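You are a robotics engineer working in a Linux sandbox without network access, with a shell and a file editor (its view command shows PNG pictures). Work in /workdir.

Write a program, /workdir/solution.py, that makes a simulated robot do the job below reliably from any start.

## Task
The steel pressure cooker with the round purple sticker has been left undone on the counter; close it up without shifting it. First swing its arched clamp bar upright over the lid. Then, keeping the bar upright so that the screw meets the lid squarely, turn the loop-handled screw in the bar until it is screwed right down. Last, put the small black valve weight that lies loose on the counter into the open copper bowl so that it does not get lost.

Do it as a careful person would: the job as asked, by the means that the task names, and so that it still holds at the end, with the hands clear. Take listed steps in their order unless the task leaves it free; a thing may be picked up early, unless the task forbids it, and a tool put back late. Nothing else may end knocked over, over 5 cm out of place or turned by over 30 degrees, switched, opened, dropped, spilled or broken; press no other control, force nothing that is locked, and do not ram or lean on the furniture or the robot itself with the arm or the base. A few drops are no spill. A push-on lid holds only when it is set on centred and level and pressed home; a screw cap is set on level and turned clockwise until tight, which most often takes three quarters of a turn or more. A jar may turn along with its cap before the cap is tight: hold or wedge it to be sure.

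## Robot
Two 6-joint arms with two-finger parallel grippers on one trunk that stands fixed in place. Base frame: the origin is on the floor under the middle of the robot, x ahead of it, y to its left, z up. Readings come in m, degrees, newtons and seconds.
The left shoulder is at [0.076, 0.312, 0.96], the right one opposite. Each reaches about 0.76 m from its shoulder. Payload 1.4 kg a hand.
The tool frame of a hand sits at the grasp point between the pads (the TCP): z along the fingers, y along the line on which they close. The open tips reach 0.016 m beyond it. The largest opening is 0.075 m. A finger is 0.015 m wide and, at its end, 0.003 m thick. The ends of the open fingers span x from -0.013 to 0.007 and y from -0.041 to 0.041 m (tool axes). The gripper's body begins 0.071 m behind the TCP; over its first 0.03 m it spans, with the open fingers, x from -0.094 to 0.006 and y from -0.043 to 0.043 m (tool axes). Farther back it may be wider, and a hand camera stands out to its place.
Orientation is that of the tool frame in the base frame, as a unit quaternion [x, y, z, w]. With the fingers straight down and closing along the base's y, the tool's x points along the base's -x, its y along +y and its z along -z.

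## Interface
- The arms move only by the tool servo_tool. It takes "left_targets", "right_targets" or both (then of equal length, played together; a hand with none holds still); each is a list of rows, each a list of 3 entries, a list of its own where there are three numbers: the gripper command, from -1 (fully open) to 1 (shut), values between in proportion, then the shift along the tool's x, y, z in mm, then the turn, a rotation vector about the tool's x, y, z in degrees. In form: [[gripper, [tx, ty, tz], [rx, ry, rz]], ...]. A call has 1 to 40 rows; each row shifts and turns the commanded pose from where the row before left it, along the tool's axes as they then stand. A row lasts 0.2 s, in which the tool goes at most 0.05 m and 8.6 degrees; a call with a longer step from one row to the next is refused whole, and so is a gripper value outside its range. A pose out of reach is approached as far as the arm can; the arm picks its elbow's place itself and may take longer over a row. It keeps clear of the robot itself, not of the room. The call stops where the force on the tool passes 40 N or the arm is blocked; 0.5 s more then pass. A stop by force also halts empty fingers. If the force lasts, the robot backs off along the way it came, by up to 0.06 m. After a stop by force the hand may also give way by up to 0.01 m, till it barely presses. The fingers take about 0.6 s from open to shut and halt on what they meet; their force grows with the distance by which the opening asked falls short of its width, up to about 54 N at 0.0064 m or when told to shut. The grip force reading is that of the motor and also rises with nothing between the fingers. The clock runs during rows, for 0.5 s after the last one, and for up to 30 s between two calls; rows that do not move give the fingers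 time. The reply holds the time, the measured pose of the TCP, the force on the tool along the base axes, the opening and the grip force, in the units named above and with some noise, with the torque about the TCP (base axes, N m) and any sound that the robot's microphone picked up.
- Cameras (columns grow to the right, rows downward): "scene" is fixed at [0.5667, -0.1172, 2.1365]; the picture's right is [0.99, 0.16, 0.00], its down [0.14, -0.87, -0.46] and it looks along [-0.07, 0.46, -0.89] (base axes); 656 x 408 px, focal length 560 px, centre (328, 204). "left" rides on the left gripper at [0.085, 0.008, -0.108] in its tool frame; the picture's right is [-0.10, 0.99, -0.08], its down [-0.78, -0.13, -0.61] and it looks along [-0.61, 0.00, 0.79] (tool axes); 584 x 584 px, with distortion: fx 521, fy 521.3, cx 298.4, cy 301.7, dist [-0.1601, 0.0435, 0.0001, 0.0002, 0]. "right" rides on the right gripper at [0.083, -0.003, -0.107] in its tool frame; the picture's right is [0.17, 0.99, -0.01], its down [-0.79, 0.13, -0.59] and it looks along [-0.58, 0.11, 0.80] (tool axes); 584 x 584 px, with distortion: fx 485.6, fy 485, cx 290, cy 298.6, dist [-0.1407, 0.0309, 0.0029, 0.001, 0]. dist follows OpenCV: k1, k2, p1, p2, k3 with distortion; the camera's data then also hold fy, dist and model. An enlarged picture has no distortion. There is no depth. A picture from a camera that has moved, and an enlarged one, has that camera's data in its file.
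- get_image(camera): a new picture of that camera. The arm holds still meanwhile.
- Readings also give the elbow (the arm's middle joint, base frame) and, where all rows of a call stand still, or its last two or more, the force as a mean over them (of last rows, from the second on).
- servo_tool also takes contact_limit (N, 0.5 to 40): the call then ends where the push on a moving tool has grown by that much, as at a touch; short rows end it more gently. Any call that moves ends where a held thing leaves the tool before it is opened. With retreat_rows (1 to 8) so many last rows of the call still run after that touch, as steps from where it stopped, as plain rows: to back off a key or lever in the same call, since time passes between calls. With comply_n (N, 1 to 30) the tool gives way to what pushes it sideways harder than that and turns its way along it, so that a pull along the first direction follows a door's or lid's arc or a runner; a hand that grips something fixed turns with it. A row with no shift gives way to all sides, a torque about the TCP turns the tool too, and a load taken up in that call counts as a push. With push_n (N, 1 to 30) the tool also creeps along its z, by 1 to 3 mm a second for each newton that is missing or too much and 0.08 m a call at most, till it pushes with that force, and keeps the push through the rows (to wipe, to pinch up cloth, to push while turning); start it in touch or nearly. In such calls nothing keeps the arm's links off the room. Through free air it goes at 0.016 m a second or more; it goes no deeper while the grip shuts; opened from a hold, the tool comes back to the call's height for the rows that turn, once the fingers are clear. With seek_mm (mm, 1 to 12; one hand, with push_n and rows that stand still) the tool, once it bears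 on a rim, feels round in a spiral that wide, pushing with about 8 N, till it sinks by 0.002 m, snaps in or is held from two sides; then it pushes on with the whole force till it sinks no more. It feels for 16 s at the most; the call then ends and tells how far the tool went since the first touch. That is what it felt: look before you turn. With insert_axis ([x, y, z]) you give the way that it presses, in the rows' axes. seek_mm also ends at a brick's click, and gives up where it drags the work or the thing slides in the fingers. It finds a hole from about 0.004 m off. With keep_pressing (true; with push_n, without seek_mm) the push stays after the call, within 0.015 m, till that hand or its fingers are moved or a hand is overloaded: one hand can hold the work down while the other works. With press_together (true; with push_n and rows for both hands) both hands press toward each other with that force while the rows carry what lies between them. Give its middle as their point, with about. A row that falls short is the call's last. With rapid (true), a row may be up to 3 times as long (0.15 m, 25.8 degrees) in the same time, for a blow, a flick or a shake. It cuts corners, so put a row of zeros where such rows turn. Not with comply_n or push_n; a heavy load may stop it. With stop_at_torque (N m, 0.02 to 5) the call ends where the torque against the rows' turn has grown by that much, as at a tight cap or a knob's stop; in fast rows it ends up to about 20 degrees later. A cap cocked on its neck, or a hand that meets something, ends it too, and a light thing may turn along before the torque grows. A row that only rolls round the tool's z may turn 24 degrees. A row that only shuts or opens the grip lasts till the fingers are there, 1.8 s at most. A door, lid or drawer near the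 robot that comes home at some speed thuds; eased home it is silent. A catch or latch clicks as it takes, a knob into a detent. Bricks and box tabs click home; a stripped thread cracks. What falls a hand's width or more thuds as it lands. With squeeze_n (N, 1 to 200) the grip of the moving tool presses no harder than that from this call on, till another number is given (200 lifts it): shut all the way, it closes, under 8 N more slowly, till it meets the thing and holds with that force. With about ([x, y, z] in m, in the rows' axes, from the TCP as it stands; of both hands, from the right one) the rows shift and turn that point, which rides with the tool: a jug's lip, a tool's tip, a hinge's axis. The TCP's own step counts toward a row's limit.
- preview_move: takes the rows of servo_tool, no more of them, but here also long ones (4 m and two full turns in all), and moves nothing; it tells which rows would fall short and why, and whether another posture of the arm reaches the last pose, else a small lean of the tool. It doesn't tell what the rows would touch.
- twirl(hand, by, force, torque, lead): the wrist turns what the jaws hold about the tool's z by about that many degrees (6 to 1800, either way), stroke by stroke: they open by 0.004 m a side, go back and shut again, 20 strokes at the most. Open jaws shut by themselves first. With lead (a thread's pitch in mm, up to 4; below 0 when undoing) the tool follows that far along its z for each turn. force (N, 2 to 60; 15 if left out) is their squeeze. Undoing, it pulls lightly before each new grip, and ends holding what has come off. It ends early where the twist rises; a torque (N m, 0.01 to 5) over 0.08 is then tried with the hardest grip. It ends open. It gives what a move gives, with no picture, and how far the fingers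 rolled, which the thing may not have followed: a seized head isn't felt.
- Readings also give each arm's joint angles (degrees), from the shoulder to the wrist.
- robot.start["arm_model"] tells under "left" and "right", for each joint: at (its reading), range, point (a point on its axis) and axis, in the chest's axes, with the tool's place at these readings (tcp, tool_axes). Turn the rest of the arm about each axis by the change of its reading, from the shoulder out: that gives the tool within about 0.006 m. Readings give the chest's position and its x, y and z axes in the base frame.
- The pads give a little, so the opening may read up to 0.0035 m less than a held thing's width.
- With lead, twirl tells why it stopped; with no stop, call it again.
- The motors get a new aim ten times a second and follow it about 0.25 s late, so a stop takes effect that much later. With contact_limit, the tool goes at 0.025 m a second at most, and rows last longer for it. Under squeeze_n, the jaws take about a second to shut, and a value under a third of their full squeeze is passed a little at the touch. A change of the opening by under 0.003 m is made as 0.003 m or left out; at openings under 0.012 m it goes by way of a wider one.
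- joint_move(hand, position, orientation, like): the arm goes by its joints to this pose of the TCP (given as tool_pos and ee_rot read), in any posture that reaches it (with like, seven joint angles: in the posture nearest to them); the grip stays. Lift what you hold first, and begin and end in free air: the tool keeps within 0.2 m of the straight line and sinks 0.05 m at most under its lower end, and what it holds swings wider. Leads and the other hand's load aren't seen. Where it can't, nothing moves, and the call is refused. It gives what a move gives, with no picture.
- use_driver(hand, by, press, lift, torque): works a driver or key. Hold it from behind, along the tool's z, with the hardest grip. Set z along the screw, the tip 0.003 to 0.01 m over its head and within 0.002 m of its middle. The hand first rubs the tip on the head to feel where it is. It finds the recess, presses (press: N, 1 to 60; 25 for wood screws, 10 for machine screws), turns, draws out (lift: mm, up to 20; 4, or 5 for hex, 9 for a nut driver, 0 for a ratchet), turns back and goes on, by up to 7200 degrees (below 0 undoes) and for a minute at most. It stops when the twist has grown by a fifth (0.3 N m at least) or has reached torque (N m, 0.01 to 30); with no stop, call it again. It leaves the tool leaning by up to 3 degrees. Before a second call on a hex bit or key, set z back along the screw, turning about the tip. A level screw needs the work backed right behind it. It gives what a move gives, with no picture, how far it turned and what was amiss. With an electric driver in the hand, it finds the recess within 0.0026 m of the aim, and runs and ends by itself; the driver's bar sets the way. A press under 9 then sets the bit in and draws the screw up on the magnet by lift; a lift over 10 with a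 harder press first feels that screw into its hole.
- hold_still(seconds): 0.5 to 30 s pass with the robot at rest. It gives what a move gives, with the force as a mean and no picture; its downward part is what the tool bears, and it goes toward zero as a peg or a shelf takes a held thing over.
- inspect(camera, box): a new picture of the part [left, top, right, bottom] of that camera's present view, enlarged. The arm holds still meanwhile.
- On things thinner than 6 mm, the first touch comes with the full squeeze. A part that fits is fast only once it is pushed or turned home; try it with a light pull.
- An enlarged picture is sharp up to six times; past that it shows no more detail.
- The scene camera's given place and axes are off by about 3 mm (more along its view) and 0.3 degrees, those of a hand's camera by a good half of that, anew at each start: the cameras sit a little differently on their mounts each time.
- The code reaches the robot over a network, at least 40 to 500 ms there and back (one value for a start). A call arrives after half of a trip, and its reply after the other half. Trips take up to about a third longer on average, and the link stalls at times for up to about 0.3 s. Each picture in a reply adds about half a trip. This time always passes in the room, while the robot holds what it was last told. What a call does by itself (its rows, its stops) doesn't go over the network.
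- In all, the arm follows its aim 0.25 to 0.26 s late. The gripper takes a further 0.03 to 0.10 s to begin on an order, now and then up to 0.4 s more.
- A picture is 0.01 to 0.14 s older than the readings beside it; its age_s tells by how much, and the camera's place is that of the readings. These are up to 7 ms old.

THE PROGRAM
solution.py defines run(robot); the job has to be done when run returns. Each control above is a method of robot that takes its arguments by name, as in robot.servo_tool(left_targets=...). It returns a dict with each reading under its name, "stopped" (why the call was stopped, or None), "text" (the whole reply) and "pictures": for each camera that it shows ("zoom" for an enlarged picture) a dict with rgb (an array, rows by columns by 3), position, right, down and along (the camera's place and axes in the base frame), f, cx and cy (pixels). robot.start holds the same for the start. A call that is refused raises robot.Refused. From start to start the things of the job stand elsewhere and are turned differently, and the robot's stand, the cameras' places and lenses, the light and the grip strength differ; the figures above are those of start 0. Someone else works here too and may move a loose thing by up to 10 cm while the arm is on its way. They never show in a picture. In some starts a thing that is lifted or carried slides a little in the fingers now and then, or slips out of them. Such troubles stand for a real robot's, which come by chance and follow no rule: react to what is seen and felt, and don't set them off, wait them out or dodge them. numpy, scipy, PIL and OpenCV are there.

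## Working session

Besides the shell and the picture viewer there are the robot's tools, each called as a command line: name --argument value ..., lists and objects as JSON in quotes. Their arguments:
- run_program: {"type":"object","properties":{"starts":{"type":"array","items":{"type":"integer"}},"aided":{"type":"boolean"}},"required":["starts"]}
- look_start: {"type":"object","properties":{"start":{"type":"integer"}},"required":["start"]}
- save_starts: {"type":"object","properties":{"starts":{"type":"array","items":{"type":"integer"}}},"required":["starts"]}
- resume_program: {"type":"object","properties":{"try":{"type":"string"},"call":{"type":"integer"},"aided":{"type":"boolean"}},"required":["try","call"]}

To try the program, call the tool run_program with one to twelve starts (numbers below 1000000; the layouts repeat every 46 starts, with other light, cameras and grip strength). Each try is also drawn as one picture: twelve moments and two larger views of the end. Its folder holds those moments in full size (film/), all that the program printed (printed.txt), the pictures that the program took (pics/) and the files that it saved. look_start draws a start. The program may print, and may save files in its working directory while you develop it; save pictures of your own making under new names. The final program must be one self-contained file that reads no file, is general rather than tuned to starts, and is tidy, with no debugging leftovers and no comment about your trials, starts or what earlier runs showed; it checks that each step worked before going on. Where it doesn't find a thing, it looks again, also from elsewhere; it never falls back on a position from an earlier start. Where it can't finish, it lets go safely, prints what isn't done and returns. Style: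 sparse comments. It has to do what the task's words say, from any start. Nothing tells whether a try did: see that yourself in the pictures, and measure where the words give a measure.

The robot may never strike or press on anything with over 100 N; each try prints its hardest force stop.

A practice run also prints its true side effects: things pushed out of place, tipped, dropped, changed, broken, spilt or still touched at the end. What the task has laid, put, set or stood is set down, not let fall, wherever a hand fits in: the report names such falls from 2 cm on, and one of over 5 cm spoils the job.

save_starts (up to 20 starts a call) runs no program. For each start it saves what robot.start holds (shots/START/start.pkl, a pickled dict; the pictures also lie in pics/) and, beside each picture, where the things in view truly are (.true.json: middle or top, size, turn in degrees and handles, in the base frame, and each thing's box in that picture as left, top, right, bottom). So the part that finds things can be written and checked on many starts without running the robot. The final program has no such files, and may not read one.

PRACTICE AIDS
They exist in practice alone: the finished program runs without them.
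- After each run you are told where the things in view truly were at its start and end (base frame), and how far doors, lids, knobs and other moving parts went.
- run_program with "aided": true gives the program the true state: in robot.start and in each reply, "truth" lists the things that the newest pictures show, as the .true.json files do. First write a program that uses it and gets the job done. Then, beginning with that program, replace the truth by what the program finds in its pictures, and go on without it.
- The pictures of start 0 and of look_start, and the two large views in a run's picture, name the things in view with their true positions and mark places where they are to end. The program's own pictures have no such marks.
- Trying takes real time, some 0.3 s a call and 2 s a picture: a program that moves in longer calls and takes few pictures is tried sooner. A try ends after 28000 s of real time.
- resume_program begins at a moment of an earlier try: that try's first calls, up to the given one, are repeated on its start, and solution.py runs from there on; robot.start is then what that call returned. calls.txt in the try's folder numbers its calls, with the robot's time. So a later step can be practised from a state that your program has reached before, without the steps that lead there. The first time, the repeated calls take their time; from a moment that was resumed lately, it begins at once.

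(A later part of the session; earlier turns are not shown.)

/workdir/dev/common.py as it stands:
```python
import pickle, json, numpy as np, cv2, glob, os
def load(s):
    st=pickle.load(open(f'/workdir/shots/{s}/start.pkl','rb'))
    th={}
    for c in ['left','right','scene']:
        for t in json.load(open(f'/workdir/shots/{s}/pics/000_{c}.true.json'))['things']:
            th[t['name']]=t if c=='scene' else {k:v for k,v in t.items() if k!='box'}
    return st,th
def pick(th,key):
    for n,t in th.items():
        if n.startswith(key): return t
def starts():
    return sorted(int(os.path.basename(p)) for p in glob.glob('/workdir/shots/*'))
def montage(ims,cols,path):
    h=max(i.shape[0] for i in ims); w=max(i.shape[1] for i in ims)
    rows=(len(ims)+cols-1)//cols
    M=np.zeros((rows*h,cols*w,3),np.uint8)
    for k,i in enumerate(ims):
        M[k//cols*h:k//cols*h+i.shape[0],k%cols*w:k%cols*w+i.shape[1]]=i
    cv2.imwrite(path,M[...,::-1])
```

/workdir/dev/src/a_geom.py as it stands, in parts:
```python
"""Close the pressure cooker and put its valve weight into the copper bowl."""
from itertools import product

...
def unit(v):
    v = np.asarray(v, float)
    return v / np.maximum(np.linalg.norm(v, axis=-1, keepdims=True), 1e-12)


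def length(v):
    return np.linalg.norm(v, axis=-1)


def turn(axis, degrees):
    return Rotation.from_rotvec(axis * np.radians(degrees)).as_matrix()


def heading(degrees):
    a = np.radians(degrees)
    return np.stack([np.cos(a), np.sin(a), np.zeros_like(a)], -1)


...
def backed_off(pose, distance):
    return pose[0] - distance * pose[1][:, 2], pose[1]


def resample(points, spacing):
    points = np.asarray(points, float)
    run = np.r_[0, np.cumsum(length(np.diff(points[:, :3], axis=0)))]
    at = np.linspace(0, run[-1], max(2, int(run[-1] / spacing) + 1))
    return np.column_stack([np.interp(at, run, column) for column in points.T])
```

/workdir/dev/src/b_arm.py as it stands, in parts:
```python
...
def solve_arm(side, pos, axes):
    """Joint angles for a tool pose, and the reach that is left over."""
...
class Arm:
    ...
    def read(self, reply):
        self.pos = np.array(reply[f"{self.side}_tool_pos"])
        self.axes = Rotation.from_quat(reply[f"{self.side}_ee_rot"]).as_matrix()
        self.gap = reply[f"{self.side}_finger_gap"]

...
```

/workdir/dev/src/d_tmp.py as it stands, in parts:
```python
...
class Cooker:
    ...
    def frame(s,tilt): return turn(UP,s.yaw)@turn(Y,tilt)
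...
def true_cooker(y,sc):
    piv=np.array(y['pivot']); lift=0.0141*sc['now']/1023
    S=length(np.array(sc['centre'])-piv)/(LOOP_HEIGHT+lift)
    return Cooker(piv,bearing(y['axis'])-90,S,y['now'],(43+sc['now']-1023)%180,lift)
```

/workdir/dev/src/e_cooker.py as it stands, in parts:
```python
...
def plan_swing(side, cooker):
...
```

View /workdir/runs/012_start9/film.png

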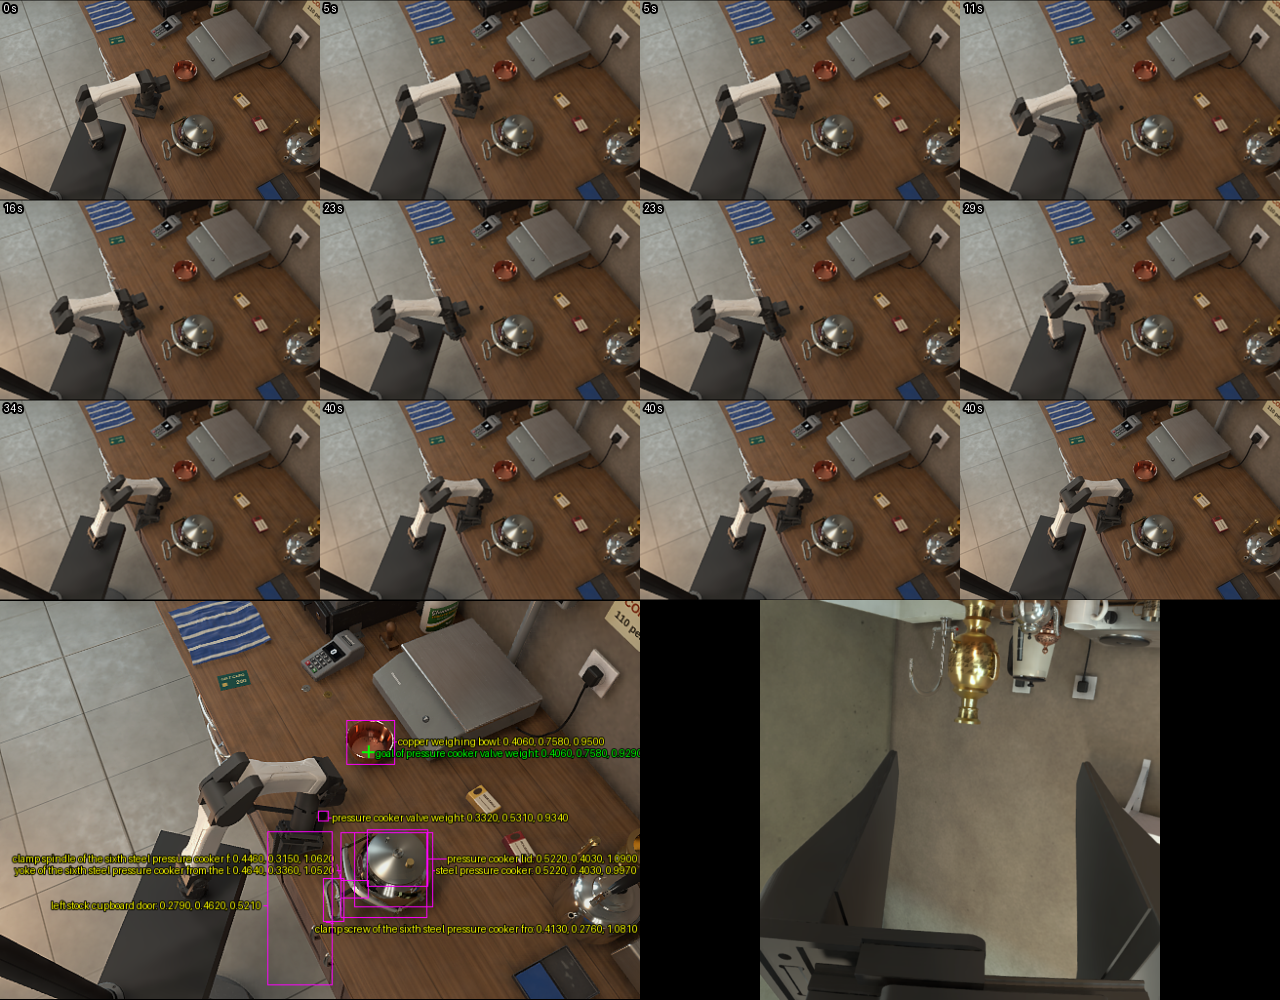

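View /workdir/runs/012_start15/film.png

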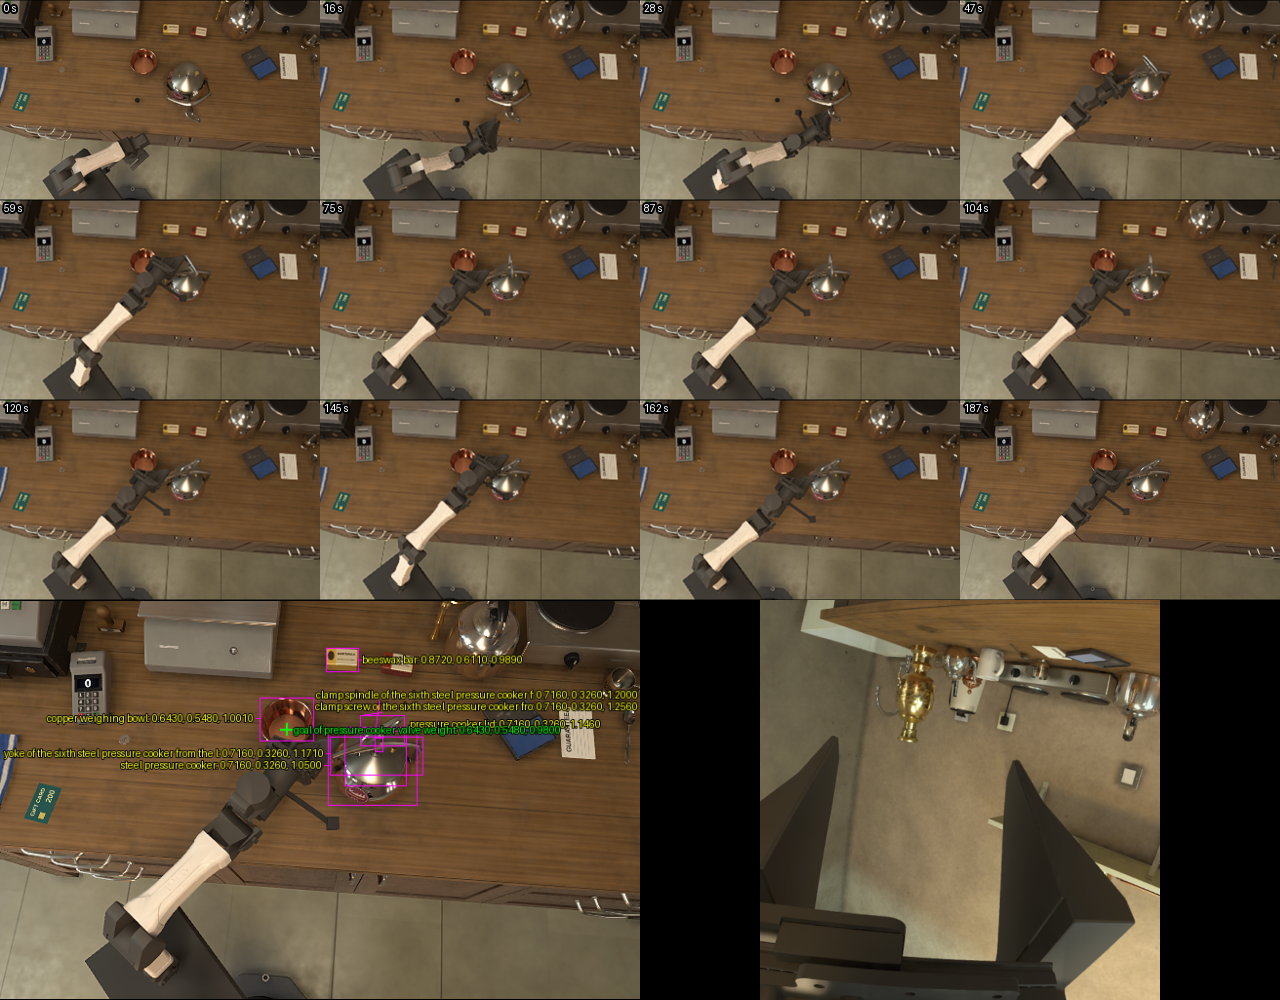

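```bash
cd /workdir/dev; cat > build.py <<'E'
import sys,types
def load(*parts):
    m=types.ModuleType('m'); src=''.join(open(f'/workdir/dev/src/{p}.py').read() for p in parts)
    open('/workdir/tmp/_built.py','w').write(src)
    exec(compile(src,'/workdir/tmp/_built.py','exec'),m.__dict__); return m
E
cat > t1.py <<'E'
import build,pickle,numpy as np
from scipy.spatial.transform import Rotation
np.set_printoptions(precision=3,suppress=True)
m=build.load('a_geom','b_arm','d_tmp','e_cooker')
D=pickle.load(open('../runs/012_start9/data.pkl','rb'))
c=m.true_cooker(D[0]['truth']['yoke'],D[0]['truth']['clamp screw'])
cost,path=m.plan_swing('left',c)
for p in [m.backed_off(path[0],0.075)]+path[::2]: print(p[0],p[1][:,2],m.solve_arm('left',*p))
for d in D:
    r=d['reading']; R=Rotation.from_quat(r['left_ee_rot']).as_matrix(); p=np.array(r['left_tool_pos'])
    print(d['tag'],d['name'],p,R[:,2],m.solve_arm('left',p,R)[0])
print({k:(v if k!='rgb' else v.shape) for k,v in D[-1]['cam'].items()})
print(D[-1]['truth'])
E
python3 t1.py
```

```text
[0.359 0.327 1.07 ] [ 0.943 -0.332 -0.008] (array([-18.696, -52.01 , 163.72 , -21.14 ,  51.936, -69.182]), np.float64(0.3819409154261896))
[0.43  0.302 1.069] [ 0.943 -0.332 -0.008] (array([ -5.339, -27.561, 156.453, -38.398,  65.292, -69.037]), np.float64(0.35072038441841924))
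[0.436 0.31  1.092] [ 0.952 -0.306 -0.02 ] (array([ -6.934, -28.779, 149.031, -29.015,  65.261, -58.817]), np.float64(0.31948593878635767))
[0.446 0.321 1.112] [ 0.961 -0.273 -0.043] (array([ -9.   , -27.441, 140.757, -20.627,  65.146, -49.052]), np.float64(0.28561850865393706))
[0.457 0.334 1.13 ] [ 0.968 -0.237 -0.079] (array([-11.367, -24.215, 131.677, -12.473,  64.955, -39.877]), np.float64(0.24982450268446993))
[0.471 0.349 1.145] [ 0.971 -0.2   -0.129] (array([-13.866, -19.486, 121.741,  -4.036,  64.703, -31.413]), np.float64(0.21256528760570492))
[0.485 0.367 1.156] [ 0.967 -0.167 -0.194] (array([-16.35 , -13.446, 110.81 ,   5.043,  64.406, -23.741]), np.float64(0.1742096365577196))
[0.501 0.385 1.163] [ 0.952 -0.139 -0.271] (array([-18.71 ,  -6.138,  98.62 ,  15.053,  64.077, -16.908]), np.float64(0.13510959527419225))
[0.517 0.404 1.165] [ 0.926 -0.121 -0.358] (array([-20.87 ,   2.572,  84.66 ,  26.324,  63.728, -10.923]), np.float64(0.09563638530591445))
 scene [0.236 0.463 1.035] [-0.    0.01 -1.  ] [-36.251   1.279  90.801  87.582  90.463 -36.023]
 right [0.236 0.463 1.035] [-0.    0.01 -1.  ] [-36.251   1.279  90.801  87.582  90.463 -36.023]
 left [0.236 0.463 1.035] [-0.    0.01 -1.  ] [-36.251   1.279  90.801  87.582  90.463 -36.023]
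cooker zoom [0.236 0.463 1.035] [-0.    0.01 -1.  ] [-36.251   1.279  90.801  87.582  90.463 -36.023]
weight zoom [0.236 0.463 1.035] [-0.    0.01 -1.  ] [-36.251   1.279  90.801  87.582  90.463 -36.023]
bowl zoom [0.236 0.463 1.035] [-0.    0.01 -1.  ] [-36.251   1.279  90.801  87.582  90.463 -36.023]
pre left [0.185 0.391 0.992] [ 0.307 -0.355 -0.883] [-50.5   -21.566 119.125  87.55   62.415 -86.794]
mid left [0.216 0.372 0.947] [ 0.306 -0.357 -0.882] [-38.44  -21.454 129.265  71.054  61.954 -73.308]
grip left [0.229 0.358 0.916] [ 0.315 -0.357 -0.879] [-32.734 -21.172 136.303  60.228  61.918 -66.535]
{'position': array([0.143, 0.442, 0.974]), 'right': array([ 0.632,  0.768, -0.109]), 'down': array([ 0.348, -0.155,  0.925]), 'along': array([ 0.693, -0.622, -0.365]), 'f': 460.5, 'cx': 309.5, 'cy': 293.7, 'fy': 460.9, 'dist': array([-0.098,  0.019, -0.   , -0.   ,  0.   ]), 'model': 'radial', 'age_s': 0.037, 'rgb': (584, 584, 3)}
{'yoke': {'name': 'yoke of the sixth steel pressure cooker from the l', 'centre': [0.464, 0.336, 1.052], 'handles': [[0.494, 0.294, 1.056]], 'moves': 'turns', 'axis': [0.76, -0.65, 0.0], 'pivot': [0.522, 0.403, 1.02], 'now': 70.0, 'shut_open': [0.0, 70.0]}, 'clamp screw': {'name': 'clamp screw of the sixth steel pressure cooker fro', 'centre': [0.413, 0.276, 1.081], 'handles': [[0.404, 0.266, 1.086]], 'moves': 'turns', 'axis': [-0.61, -0.71, 0.34], 'pivot': [0.423, 0.288, 1.075], 'now': 1023.1, 'shut_open': [0.0, 1080.0]}, 'pressure cooker valve': {'name': 'pressure cooker valve weight', 'centre': [0.332, 0.531, 0.934], 'size': [0.022, 0.022, 0.02], 'yaw': 168.0, 'tilt': 0, 'foot_top_z': [0.924, 0.944]}, 'copper': {'name': 'copper weighing bowl', 'centre': [0.406, 0.758, 0.95], 'size': [0.124, 0.118, 0.052], 'yaw': -81.0, 'tilt': 0, 'foot_top_z':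 [0.924, 0.976]}}
```

```bash
cd /workdir/dev; cat > t2.py <<'E'
import build,pickle,numpy as np,cv2,sys
from common import montage
from scipy.spatial.transform import Rotation
np.set_printoptions(precision=3,suppress=True)
m=build.load('a_geom','b_arm','d_tmp','e_cooker')
def proj(cam,P):
    d=np.asarray(P,float)-cam['position']; z=d@cam['along']; x=d@cam['right']/z; y=d@cam['down']/z
    if 'dist' in cam:
        k1,k2,p1,p2,k3=cam['dist']; r=x*x+y*y; g=1+k1*r+k2*r*r
        x,y=x*g+2*p1*x*y+p2*(r+2*x*x), y*g+p1*(r+2*y*y)+2*p2*x*y
    return np.stack([cam['cx']+cam['f']*x,cam['cy']+cam.get('fy',cam['f'])*y],-1)
def wires(c):
    F=c.frame(c.tilt); W=[]
    bar=[(0,.0865,0),(0,.0865,.078),(0,.04,.103),(0,0,.114),(0,-.04,.103),(0,-.0865,.078),(0,-.0865,0)]
    W.append(m.resample(bar,0.005)@F.T)
    W.append(m.resample([(0,0,0.067+c.lift),(0,0,0.138+c.lift)],0.005)@F.T)
    L=m.resample([(-.04,0,.143),(.04,0,.143),(.04,0,.172),(-.04,0,.172),(-.04,0,.143)],0.005)+[0,0,c.lift]
    W.append(L@m.turn(m.UP,c.loop).T@F.T)
    W.append(m.heading(np.arange(0,361,10.))*0.061+[0,0,0.047])
    return [c.hinge+c.scale*w for w in W]
ims=[]
for s,tags in ((15,[('pre',0),('turn',0),('turn',5)]),(14,[('pre',0),('turn',0),('turn',2)])):
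    D=pickle.load(open(f'../runs/012_start{s}/data.pkl','rb'))
    for tag,k in tags:
        d=[d for d in D if d['tag']==tag and d['name']!='zoom'][k]
        c=m.true_cooker(d['truth']['yoke'],d['truth']['clamp screw']); im=d['cam']['rgb'].copy()
        for w in wires(c): cv2.polylines(im,[np.int32(proj(d['cam'],w))],False,(0,255,0),1)
        r=d['reading']; R=Rotation.from_quat(r[d['name']+'_ee_rot']).as_matrix(); p=np.array(r[d['name']+'_tool_pos']); g=r[d['name']+'_finger_gap']
        for sg in (1,-1): cv2.circle(im,tuple(int(v) for v in proj(d['cam'],p+R@[0.006,sg*g/2,0.016])),3,(255,0,0),-1)
        ims.append(im)
montage(ims,3,'../tmp/a.png')
E
python3 t2.py
```

```text
(no output)
```

View /workdir/tmp/a.png

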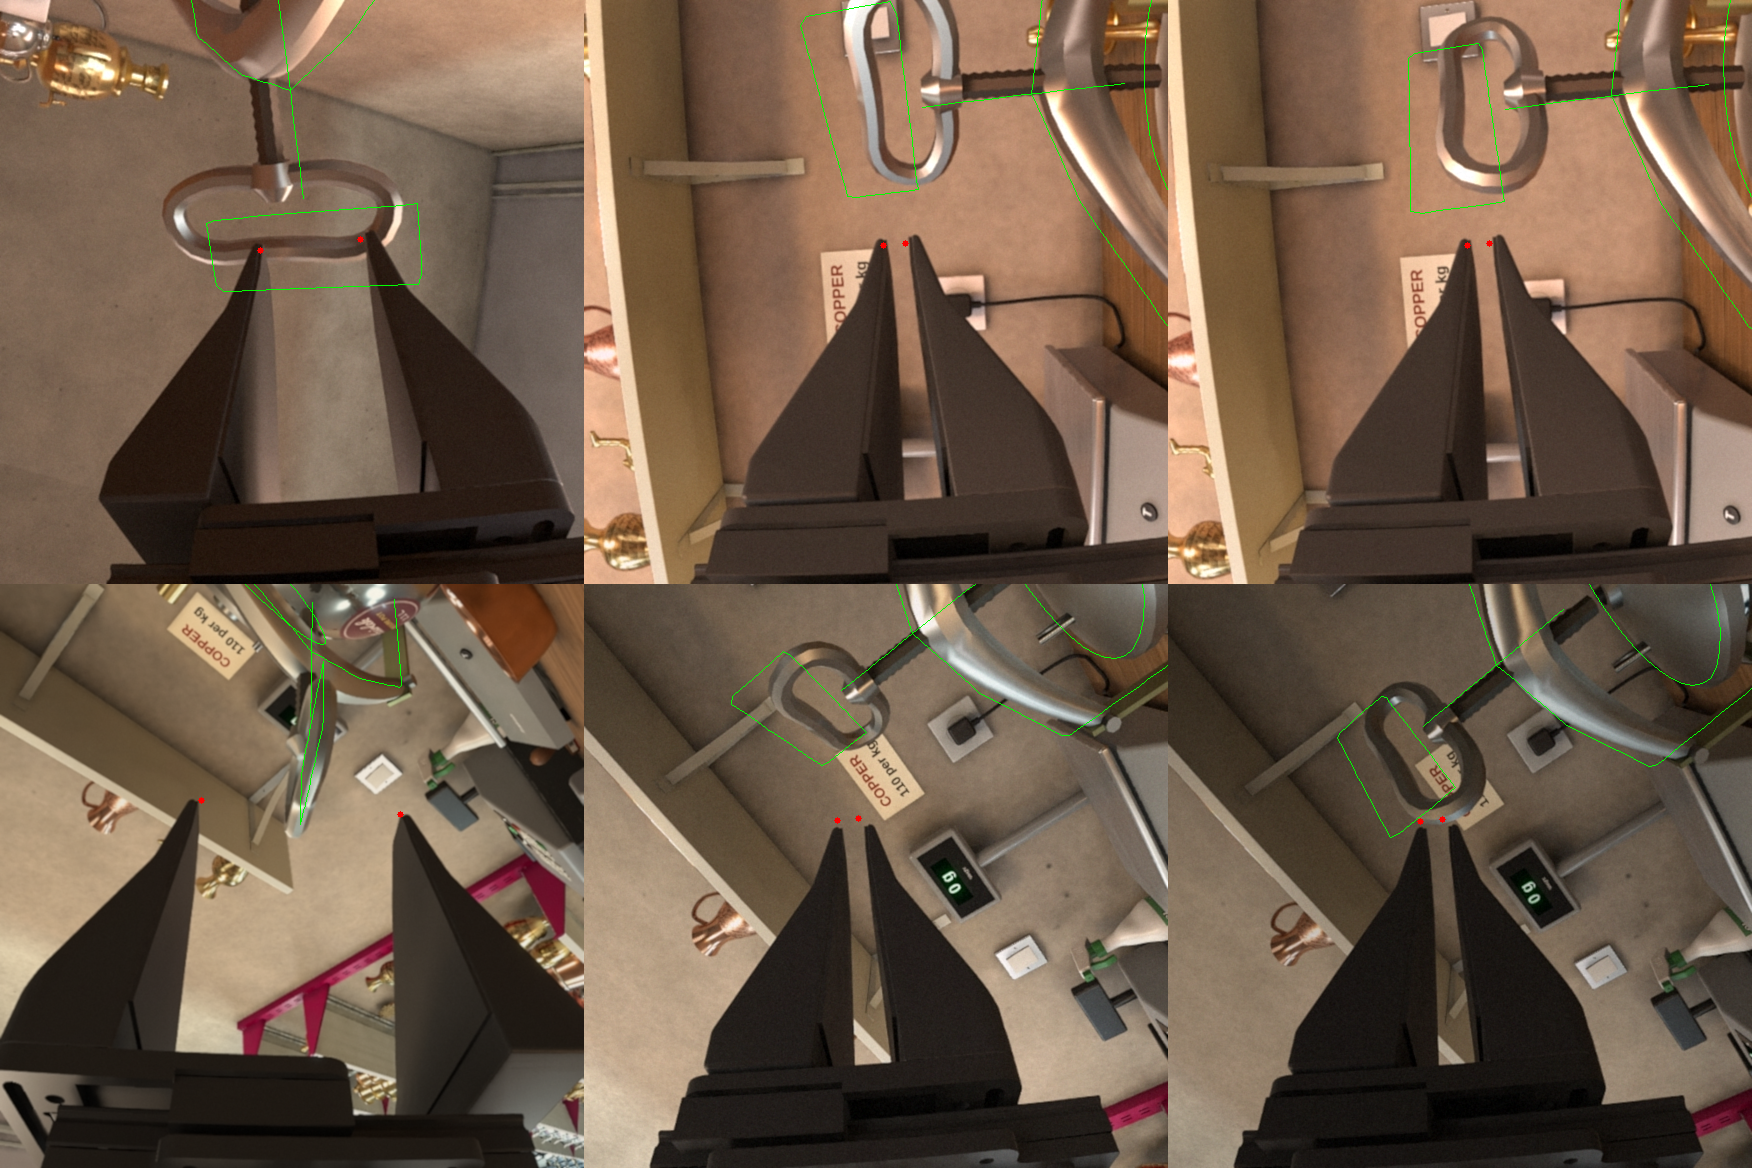

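```bash
cd /workdir/dev
cat > t3.py <<'E'
import pickle,cv2,numpy as np
from common import montage
ims=[]
for s,tag in ((15,'cooker'),(14,'cooker'),(44,'cooker'),(9,'cooker'),(15,'turn'),(14,'turn')):
    D=pickle.load(open(f'../runs/012_start{s}/data.pkl','rb'))
    d=[d for d in D if d['tag']==tag and d['name']=='zoom'][0]
    ims.append(cv2.resize(d['cam']['rgb'][:,110:546],None,fx=1.3,fy=1.3,interpolation=cv2.INTER_CUBIC))
    print(s,d['cam']['f'],d['cam']['cx'],d['cam']['along'],d['truth']['yoke'],d['truth']['clamp screw']) if s==15 else 0
montage(ims,3,'../tmp/a.png')
E
python3 t3.py
```

```text
15 1536.7 167.4 [ 0.1819  0.2193 -0.9585] {'name': 'yoke of the sixth steel pressure cooker from the l', 'centre': [0.665, 0.251, 1.107], 'handles': [[0.701, 0.213, 1.111]], 'moves': 'turns', 'axis': [0.83, -0.55, 0.0], 'pivot': [0.716, 0.327, 1.074], 'now': 70.0, 'shut_open': [0.0, 70.0]} {'name': 'clamp screw of the sixth steel pressure cooker fro', 'centre': [0.62, 0.183, 1.137], 'handles': [[0.612, 0.171, 1.142]], 'moves': 'turns', 'axis': [-0.52, -0.78, 0.34], 'pivot': [0.629, 0.197, 1.131], 'now': 1023.1, 'shut_open': [0.0, 1080.0]}
15 1867.9 127.5 [ 0.1819  0.2193 -0.9585] {'name': 'yoke of the sixth steel pressure cooker from the l', 'centre': [0.716, 0.326, 1.171], 'handles': [[0.76, 0.299, 1.184]], 'moves': 'turns', 'axis': [0.85, -0.52, 0.0], 'pivot': [0.716, 0.326, 1.074], 'now': 0.0, 'shut_open': [0.0, 70.0]} {'name': 'clamp screw of the sixth steel pressure cooker fro', 'centre': [0.716, 0.326, 1.257], 'handles': [[0.716, 0.326, 1.272]], 'moves': 'turns', 'axis': [0.0, 0.0, 1.0], 'pivot': [0.716, 0.326, 1.24], 'now': 1011.8, 'shut_open': [0.0, 1080.0]}
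```

View /workdir/tmp/a.png

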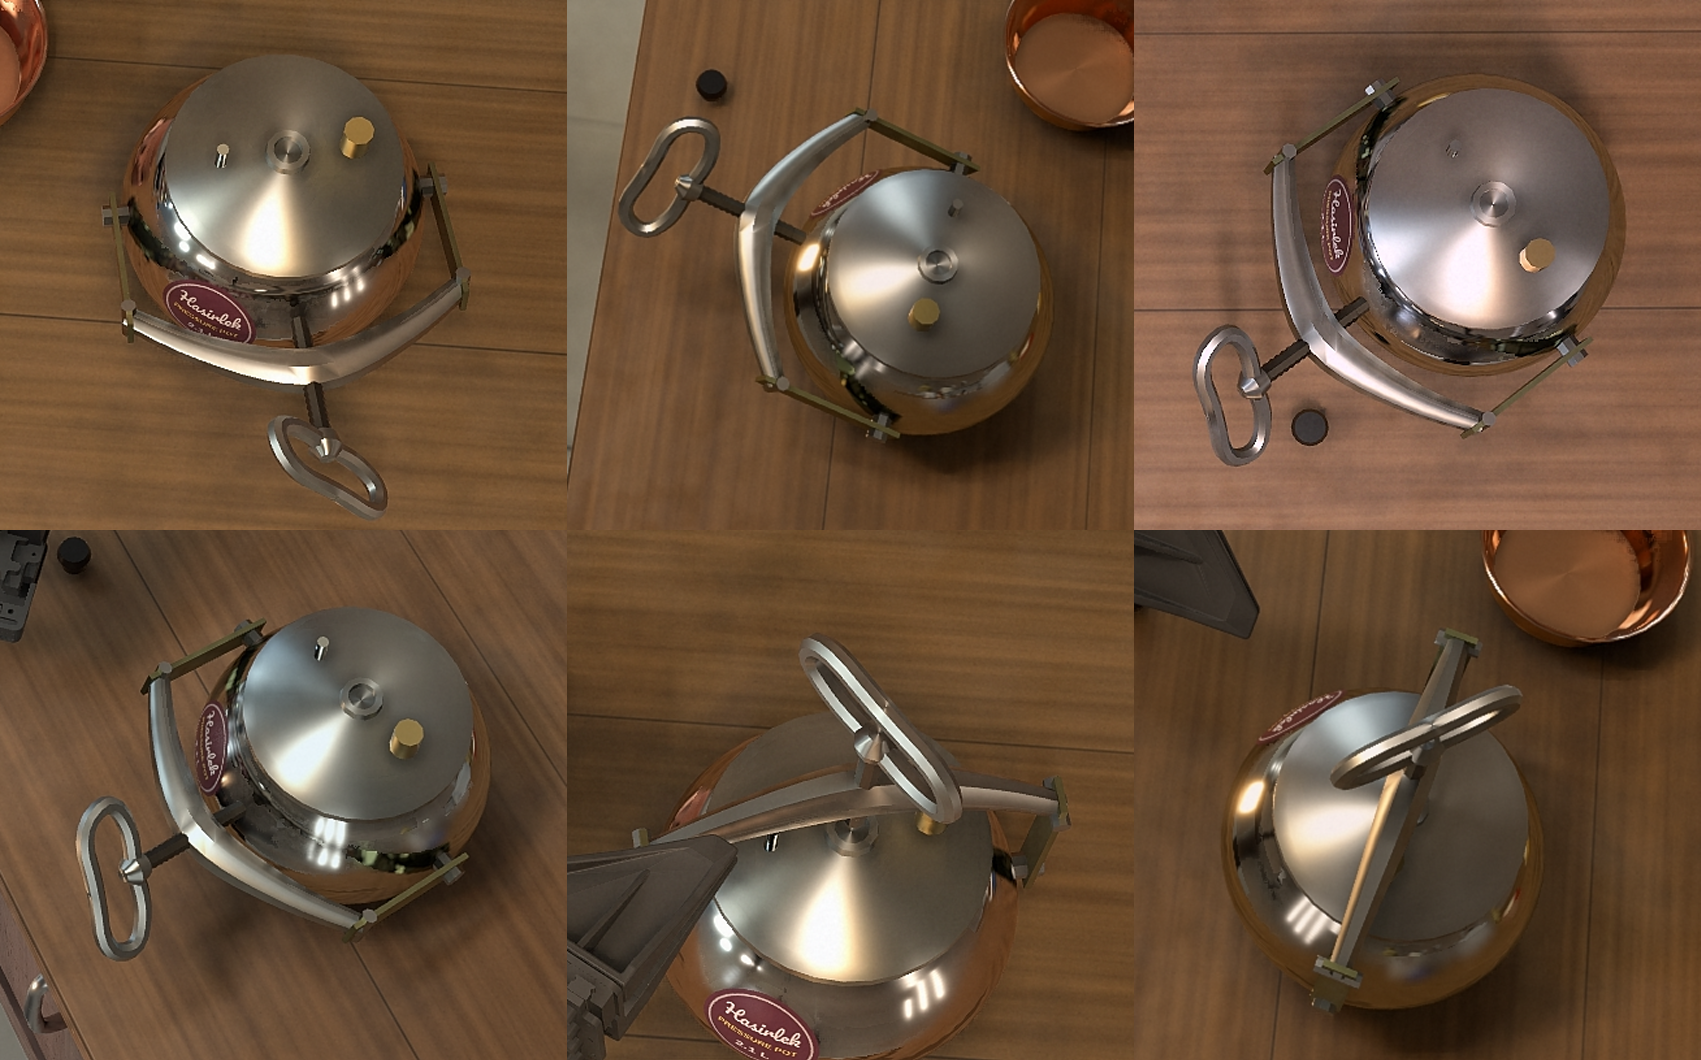

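```bash
cd /workdir/dev; cat > src/c_view.py <<'E'
# ---------------------------------------------------------------- pictures

EDGE_LEVEL = 0.035


class View:
    """A pinhole picture with its edges. A hand's camera also knows the TCP that it rides on."""

    def __init__(self, rgb, eye, axes, focal, centre, tcp=None):
        self.rgb, self.eye, self.axes, self.focal, self.centre, self.tcp = rgb, eye, axes, focal, centre, tcp
        tones = cv2.GaussianBlur(np.log(rgb.astype(np.float32) + 25), (0, 0), 0.9)
        tones = tones @ np.float32([[0.33, 1, 0.5], [0.33, 0, -1], [0.33, -1, 0.5]])
        slope = (cv2.Sobel(tones, -1, 1, 0) + 1j * cv2.Sobel(tones, -1, 0, 1)) / 8
        self.edges = (slope**2).sum(-1).astype(np.complex64)

    @classmethod
    def of(cls, picture, tcp=None):
        rgb, focal, centre = np.asarray(picture["rgb"], np.uint8), picture["f"], (picture["cx"], picture["cy"])
        if "dist" in picture:
            lens = lens_matrix(focal, centre)
            lens[1, 1], focal = picture["fy"], 0.94 * focal
            maps = cv2.initUndistortRectifyMap(lens, np.array(picture["dist"], float), None,
                                               lens_matrix(focal, centre), rgb.shape[1::-1], cv2.CV_32FC1)
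            rgb = cv2.remap(rgb, *maps, cv2.INTER_LINEAR, borderMode=cv2.BORDER_REPLICATE)
        axes = np.column_stack([picture[key] for key in ("right", "down", "along")])
        return cls(rgb, np.array(picture["position"], float), axes, focal, centre, tcp)

    def from_above(self, middle, half_size, pixel):
        """The same picture as a camera would take it that looks straight down."""
        axes, focal = np.diag([1.0, -1, -1]), (self.eye[2] - middle[2]) / pixel
        centre = (np.array(half_size) - ((middle - self.eye) @ axes)[:2]) / pixel
        warp = lens_matrix(focal, centre) @ axes @ self.axes @ np.linalg.inv(lens_matrix(self.focal, self.centre))
        rgb = cv2.warpPerspective(self.rgb, warp, [int(2 * h / pixel) for h in half_size],
                                  flags=cv2.INTER_CUBIC, borderMode=cv2.BORDER_REPLICATE)
        return View(rgb, self.eye, axes, focal, centre)

    def place(self, error):
        """The camera's true place, given the shift and turn by which the hand's readings are off."""
        if self.tcp is None or error is None:
            return self.eye, self.axes
        spin = turn(error[3:], 1)
        return self.tcp + error[:3] + spin @ (self.eye - self.tcp), spin @ self.axes

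    def project(self, points, error=None):
        """Pixels, as column + 1j * row."""
        eye, axes = self.place(error)
        x, y, z = ((points - eye) @ axes).T
        return complex(*self.centre) + self.focal * (x + 1j * y) / np.maximum(z, 1e-3)

    def on_level(self, pixel, height, error=None):
        eye, axes = self.place(error)
        offset = (pixel - complex(*self.centre)) / self.focal
        ray = axes @ [offset.real, offset.imag, 1]
        return eye + ray * (height - eye[2]) / ray[2]

    def shows(self, pixels, border=3):
        rows, columns = self.edges.shape
        return (abs(pixels.real - columns / 2) < columns / 2 - border) & (abs(pixels.imag - rows / 2) < rows / 2 - border)

    def hide(self, points):
        pixels, mask = self.project(points), np.zeros(self.edges.shape, np.uint8)
        cv2.fillConvexPoly(mask, cv2.convexHull(np.int32(np.clip([pixels.real, pixels.imag], -9e3, 9e3).T)), 1)
        self.edges[cv2.dilate(mask, np.ones((15, 15))) > 0] = 0

    def trace(self, model, error=None):
        """The model's outline in the picture, and its normals."""
        points, tangents, facing = model.outline(self.place(error)[0])
        pixels = self.project(points, error)
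        along = self.project(points + 1e-4 * tangents, error) - pixels
        return pixels, 1j * along / (abs(along) + 1e-12), facing & self.shows(pixels)

    def contrast(self, pixels, normals, offsets):
        at = pixels[:, None] + normals[:, None] * offsets
        edges = cv2.remap(self.edges[..., None].view(np.float32), np.float32(at.real), np.float32(at.imag),
                          cv2.INTER_LINEAR).view(np.complex64)[..., 0]
        return np.maximum((edges * normals[:, None].conj()**2).real - 0.6 * abs(edges), 0) * 2.5

    def match(self, model, error=None):
        """How well an edge backs each point of the outline, from 0 to 1."""
        pixels, normals, shown = self.trace(model, error)
        return self.nearby_edges(pixels, normals, 1.2)[1] * shown, shown

    def nearby_edges(self, pixels, normals, width):
        offsets = np.linspace(-3, 3, 31) * width
        contrast = self.contrast(pixels, normals, offsets)
        middle = contrast[:, 1:-1]
        peaks = (middle >= contrast[:, :-2]) & (middle > contrast[:, 2:])
        odds = peaks * middle / (middle + EDGE_LEVEL**2) * np.exp(-0.5 * (offsets[1:-1] / width)**2)
        return odds @ offsets[1:-1] / (odds.sum(1) + 1e-9), odds.max(1)

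    def directions(self, blur):
        field = self.edges / (abs(self.edges) + EDGE_LEVEL**2)
        return cv2.GaussianBlur(field[..., None].view(np.float32), (0, 0), blur).view(np.complex64)[..., 0]

    def circles(self, radii, count):
        """The best round outlines, as (pixel, radius)."""
        field, scores = self.directions(0.5), []
        for radius in radii:
            span = np.arange(-int(radius) - 3, int(radius) + 4)
            grid = span + 1j * span[:, None]
            ring = np.exp(-(abs(grid) - radius)**2)
            ring = ring / ring.sum() * np.exp(2j * np.angle(grid))
            scores.append(cv2.filter2D(field.real, -1, ring.real) + cv2.filter2D(field.imag, -1, ring.imag))
        best, which = np.max(scores, 0), np.argmax(scores, 0)
        rows, columns = np.nonzero(best == cv2.dilate(best, np.ones((7, 7))))
        return [(columns[i] + 1j * rows[i], radii[which[rows[i], columns[i]]])
                for i in np.argsort(-best[rows, columns])[:count]]


def lens_matrix(focal, centre):
    return np.array([[focal, 0, centre[0]], [0, focal, centre[1]], [0, 0, 1]], float)


def refine(model, spread, views, error=np.zeros(6), error_spread=np.zeros(6), widths=(4, 3, 2, 2, 1.5, 1.5, 1, 1)):
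    """Draw a model's outline onto the edges; spread tells how freely each of its numbers may change."""
    first, spread = np.r_[model, error], np.r_[spread, error_spread]
    steps = np.diag(spread)[spread > 0]
    change = np.zeros(len(steps))

    def split(values):
        return type(model)(*values[:-6]), values[-6:]

    for width in widths:
        values = first + change @ steps
        normal, pull = np.eye(len(steps)), -change
        for view in views:
            pixels, normals, shown = view.trace(*split(values))
            gaps, trust = view.nearby_edges(pixels, normals, width)
            slopes = np.array([((view.trace(*split(values + 0.01 * step))[0] - pixels) * normals.conj()).real * 100
                               for step in steps])
            weighted = slopes * trust * shown / (3 * width)**2
            normal, pull = normal + weighted @ slopes.T, pull + weighted @ gaps
        change = change + np.linalg.solve(normal, pull)
    return split(first + change @ steps)


def support(model, view, error=None):
    backed, shown = view.match(model, error)
    return backed.sum() / max(shown.sum(), 0.3 * len(shown))


def ring(middle, radius, count=40):
    angles = np.arange(count) * 360 / count
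    return middle + radius * heading(angles), heading(angles + 90), np.ones(count, bool)


def rod(knots, spacing=0.004):
    """Points and tangents along a rod in the y-z plane; a knot is y, z and the half widths in and across that plane."""
    rows = resample(np.c_[np.zeros(len(knots)), knots], spacing)
    return np.c_[(rows[1:] + rows[:-1]) / 2, unit(np.diff(rows[:, :3], axis=0))]


def rod_outline(rods, origin, frame, scale, eye):
    middle, tangents = origin + scale * rods[:, :3] @ frame.T, rods[:, 5:] @ frame.T
    aside = np.cross(tangents, unit(middle - eye))
    facing, aside = length(aside) > 0.35, unit(aside)
    across = (aside @ frame[:, 0])**2
    aside *= scale * np.sqrt(rods[:, 3]**2 * (1 - across) + rods[:, 4]**2 * across)[:, None]
    return np.r_[middle + aside, middle - aside], np.r_[tangents, tangents], np.r_[facing, facing]


def joined(*outlines):
    return [np.concatenate(parts) for parts in zip(*outlines)]


E
sed -i 's/^from itertools import product/from itertools import product\nfrom typing import NamedTuple/' src/a_geom.py
cat > t4.py <<'E'
# rectified views in yoke plane / loop plane
import build,pickle,numpy as np,cv2
from common import montage
m=build.load('a_geom','b_arm','c_view','d_tmp')
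ims=[]
for s in (44,9):
    D=pickle.load(open(f'../runs/012_start{s}/data.pkl','rb'))
    d=[d for d in D if d['tag']=='cooker'][0]; V=m.View.of(d['cam']); c=m.true_cooker(d['truth']['yoke'],d['truth']['clamp screw'])
    for ang,yr,zr,k in ((0,(-.1,.1),(-.02,.18),3500),(c.loop-90,(-.05,.05),(.11,.21),7000)):
        F=c.frame(c.tilt)@m.turn(m.UP,ang)
        yy,zz=np.meshgrid(np.arange(yr[0],yr[1],1/k),np.arange(zr[1],zr[0],-1/k))
        P=c.hinge+c.scale*np.stack([0*yy,yy,zz],-1).reshape(-1,3)@F.T
        p=V.project(P).reshape(yy.shape); im=cv2.remap(V.rgb,np.float32(p.real),np.float32(p.imag),cv2.INTER_CUBIC)
        for y in np.arange(yr[0],yr[1],.01):
            for z in np.arange(zr[0],zr[1],.01):
                cv2.circle(im,(int((y-yr[0])*k),int((zr[1]-z)*k)),1,(0,255,0),-1)
        for z in np.arange(zr[0],zr[1],.02): cv2.putText(im,'%d'%round(z*1000),(2,int((zr[1]-z)*k)),0,.45,(255,255,0))
        ims.append(im)
montage(ims,2,'../tmp/a.png')
E
python3 t4.py
```

```text
(no output)
```

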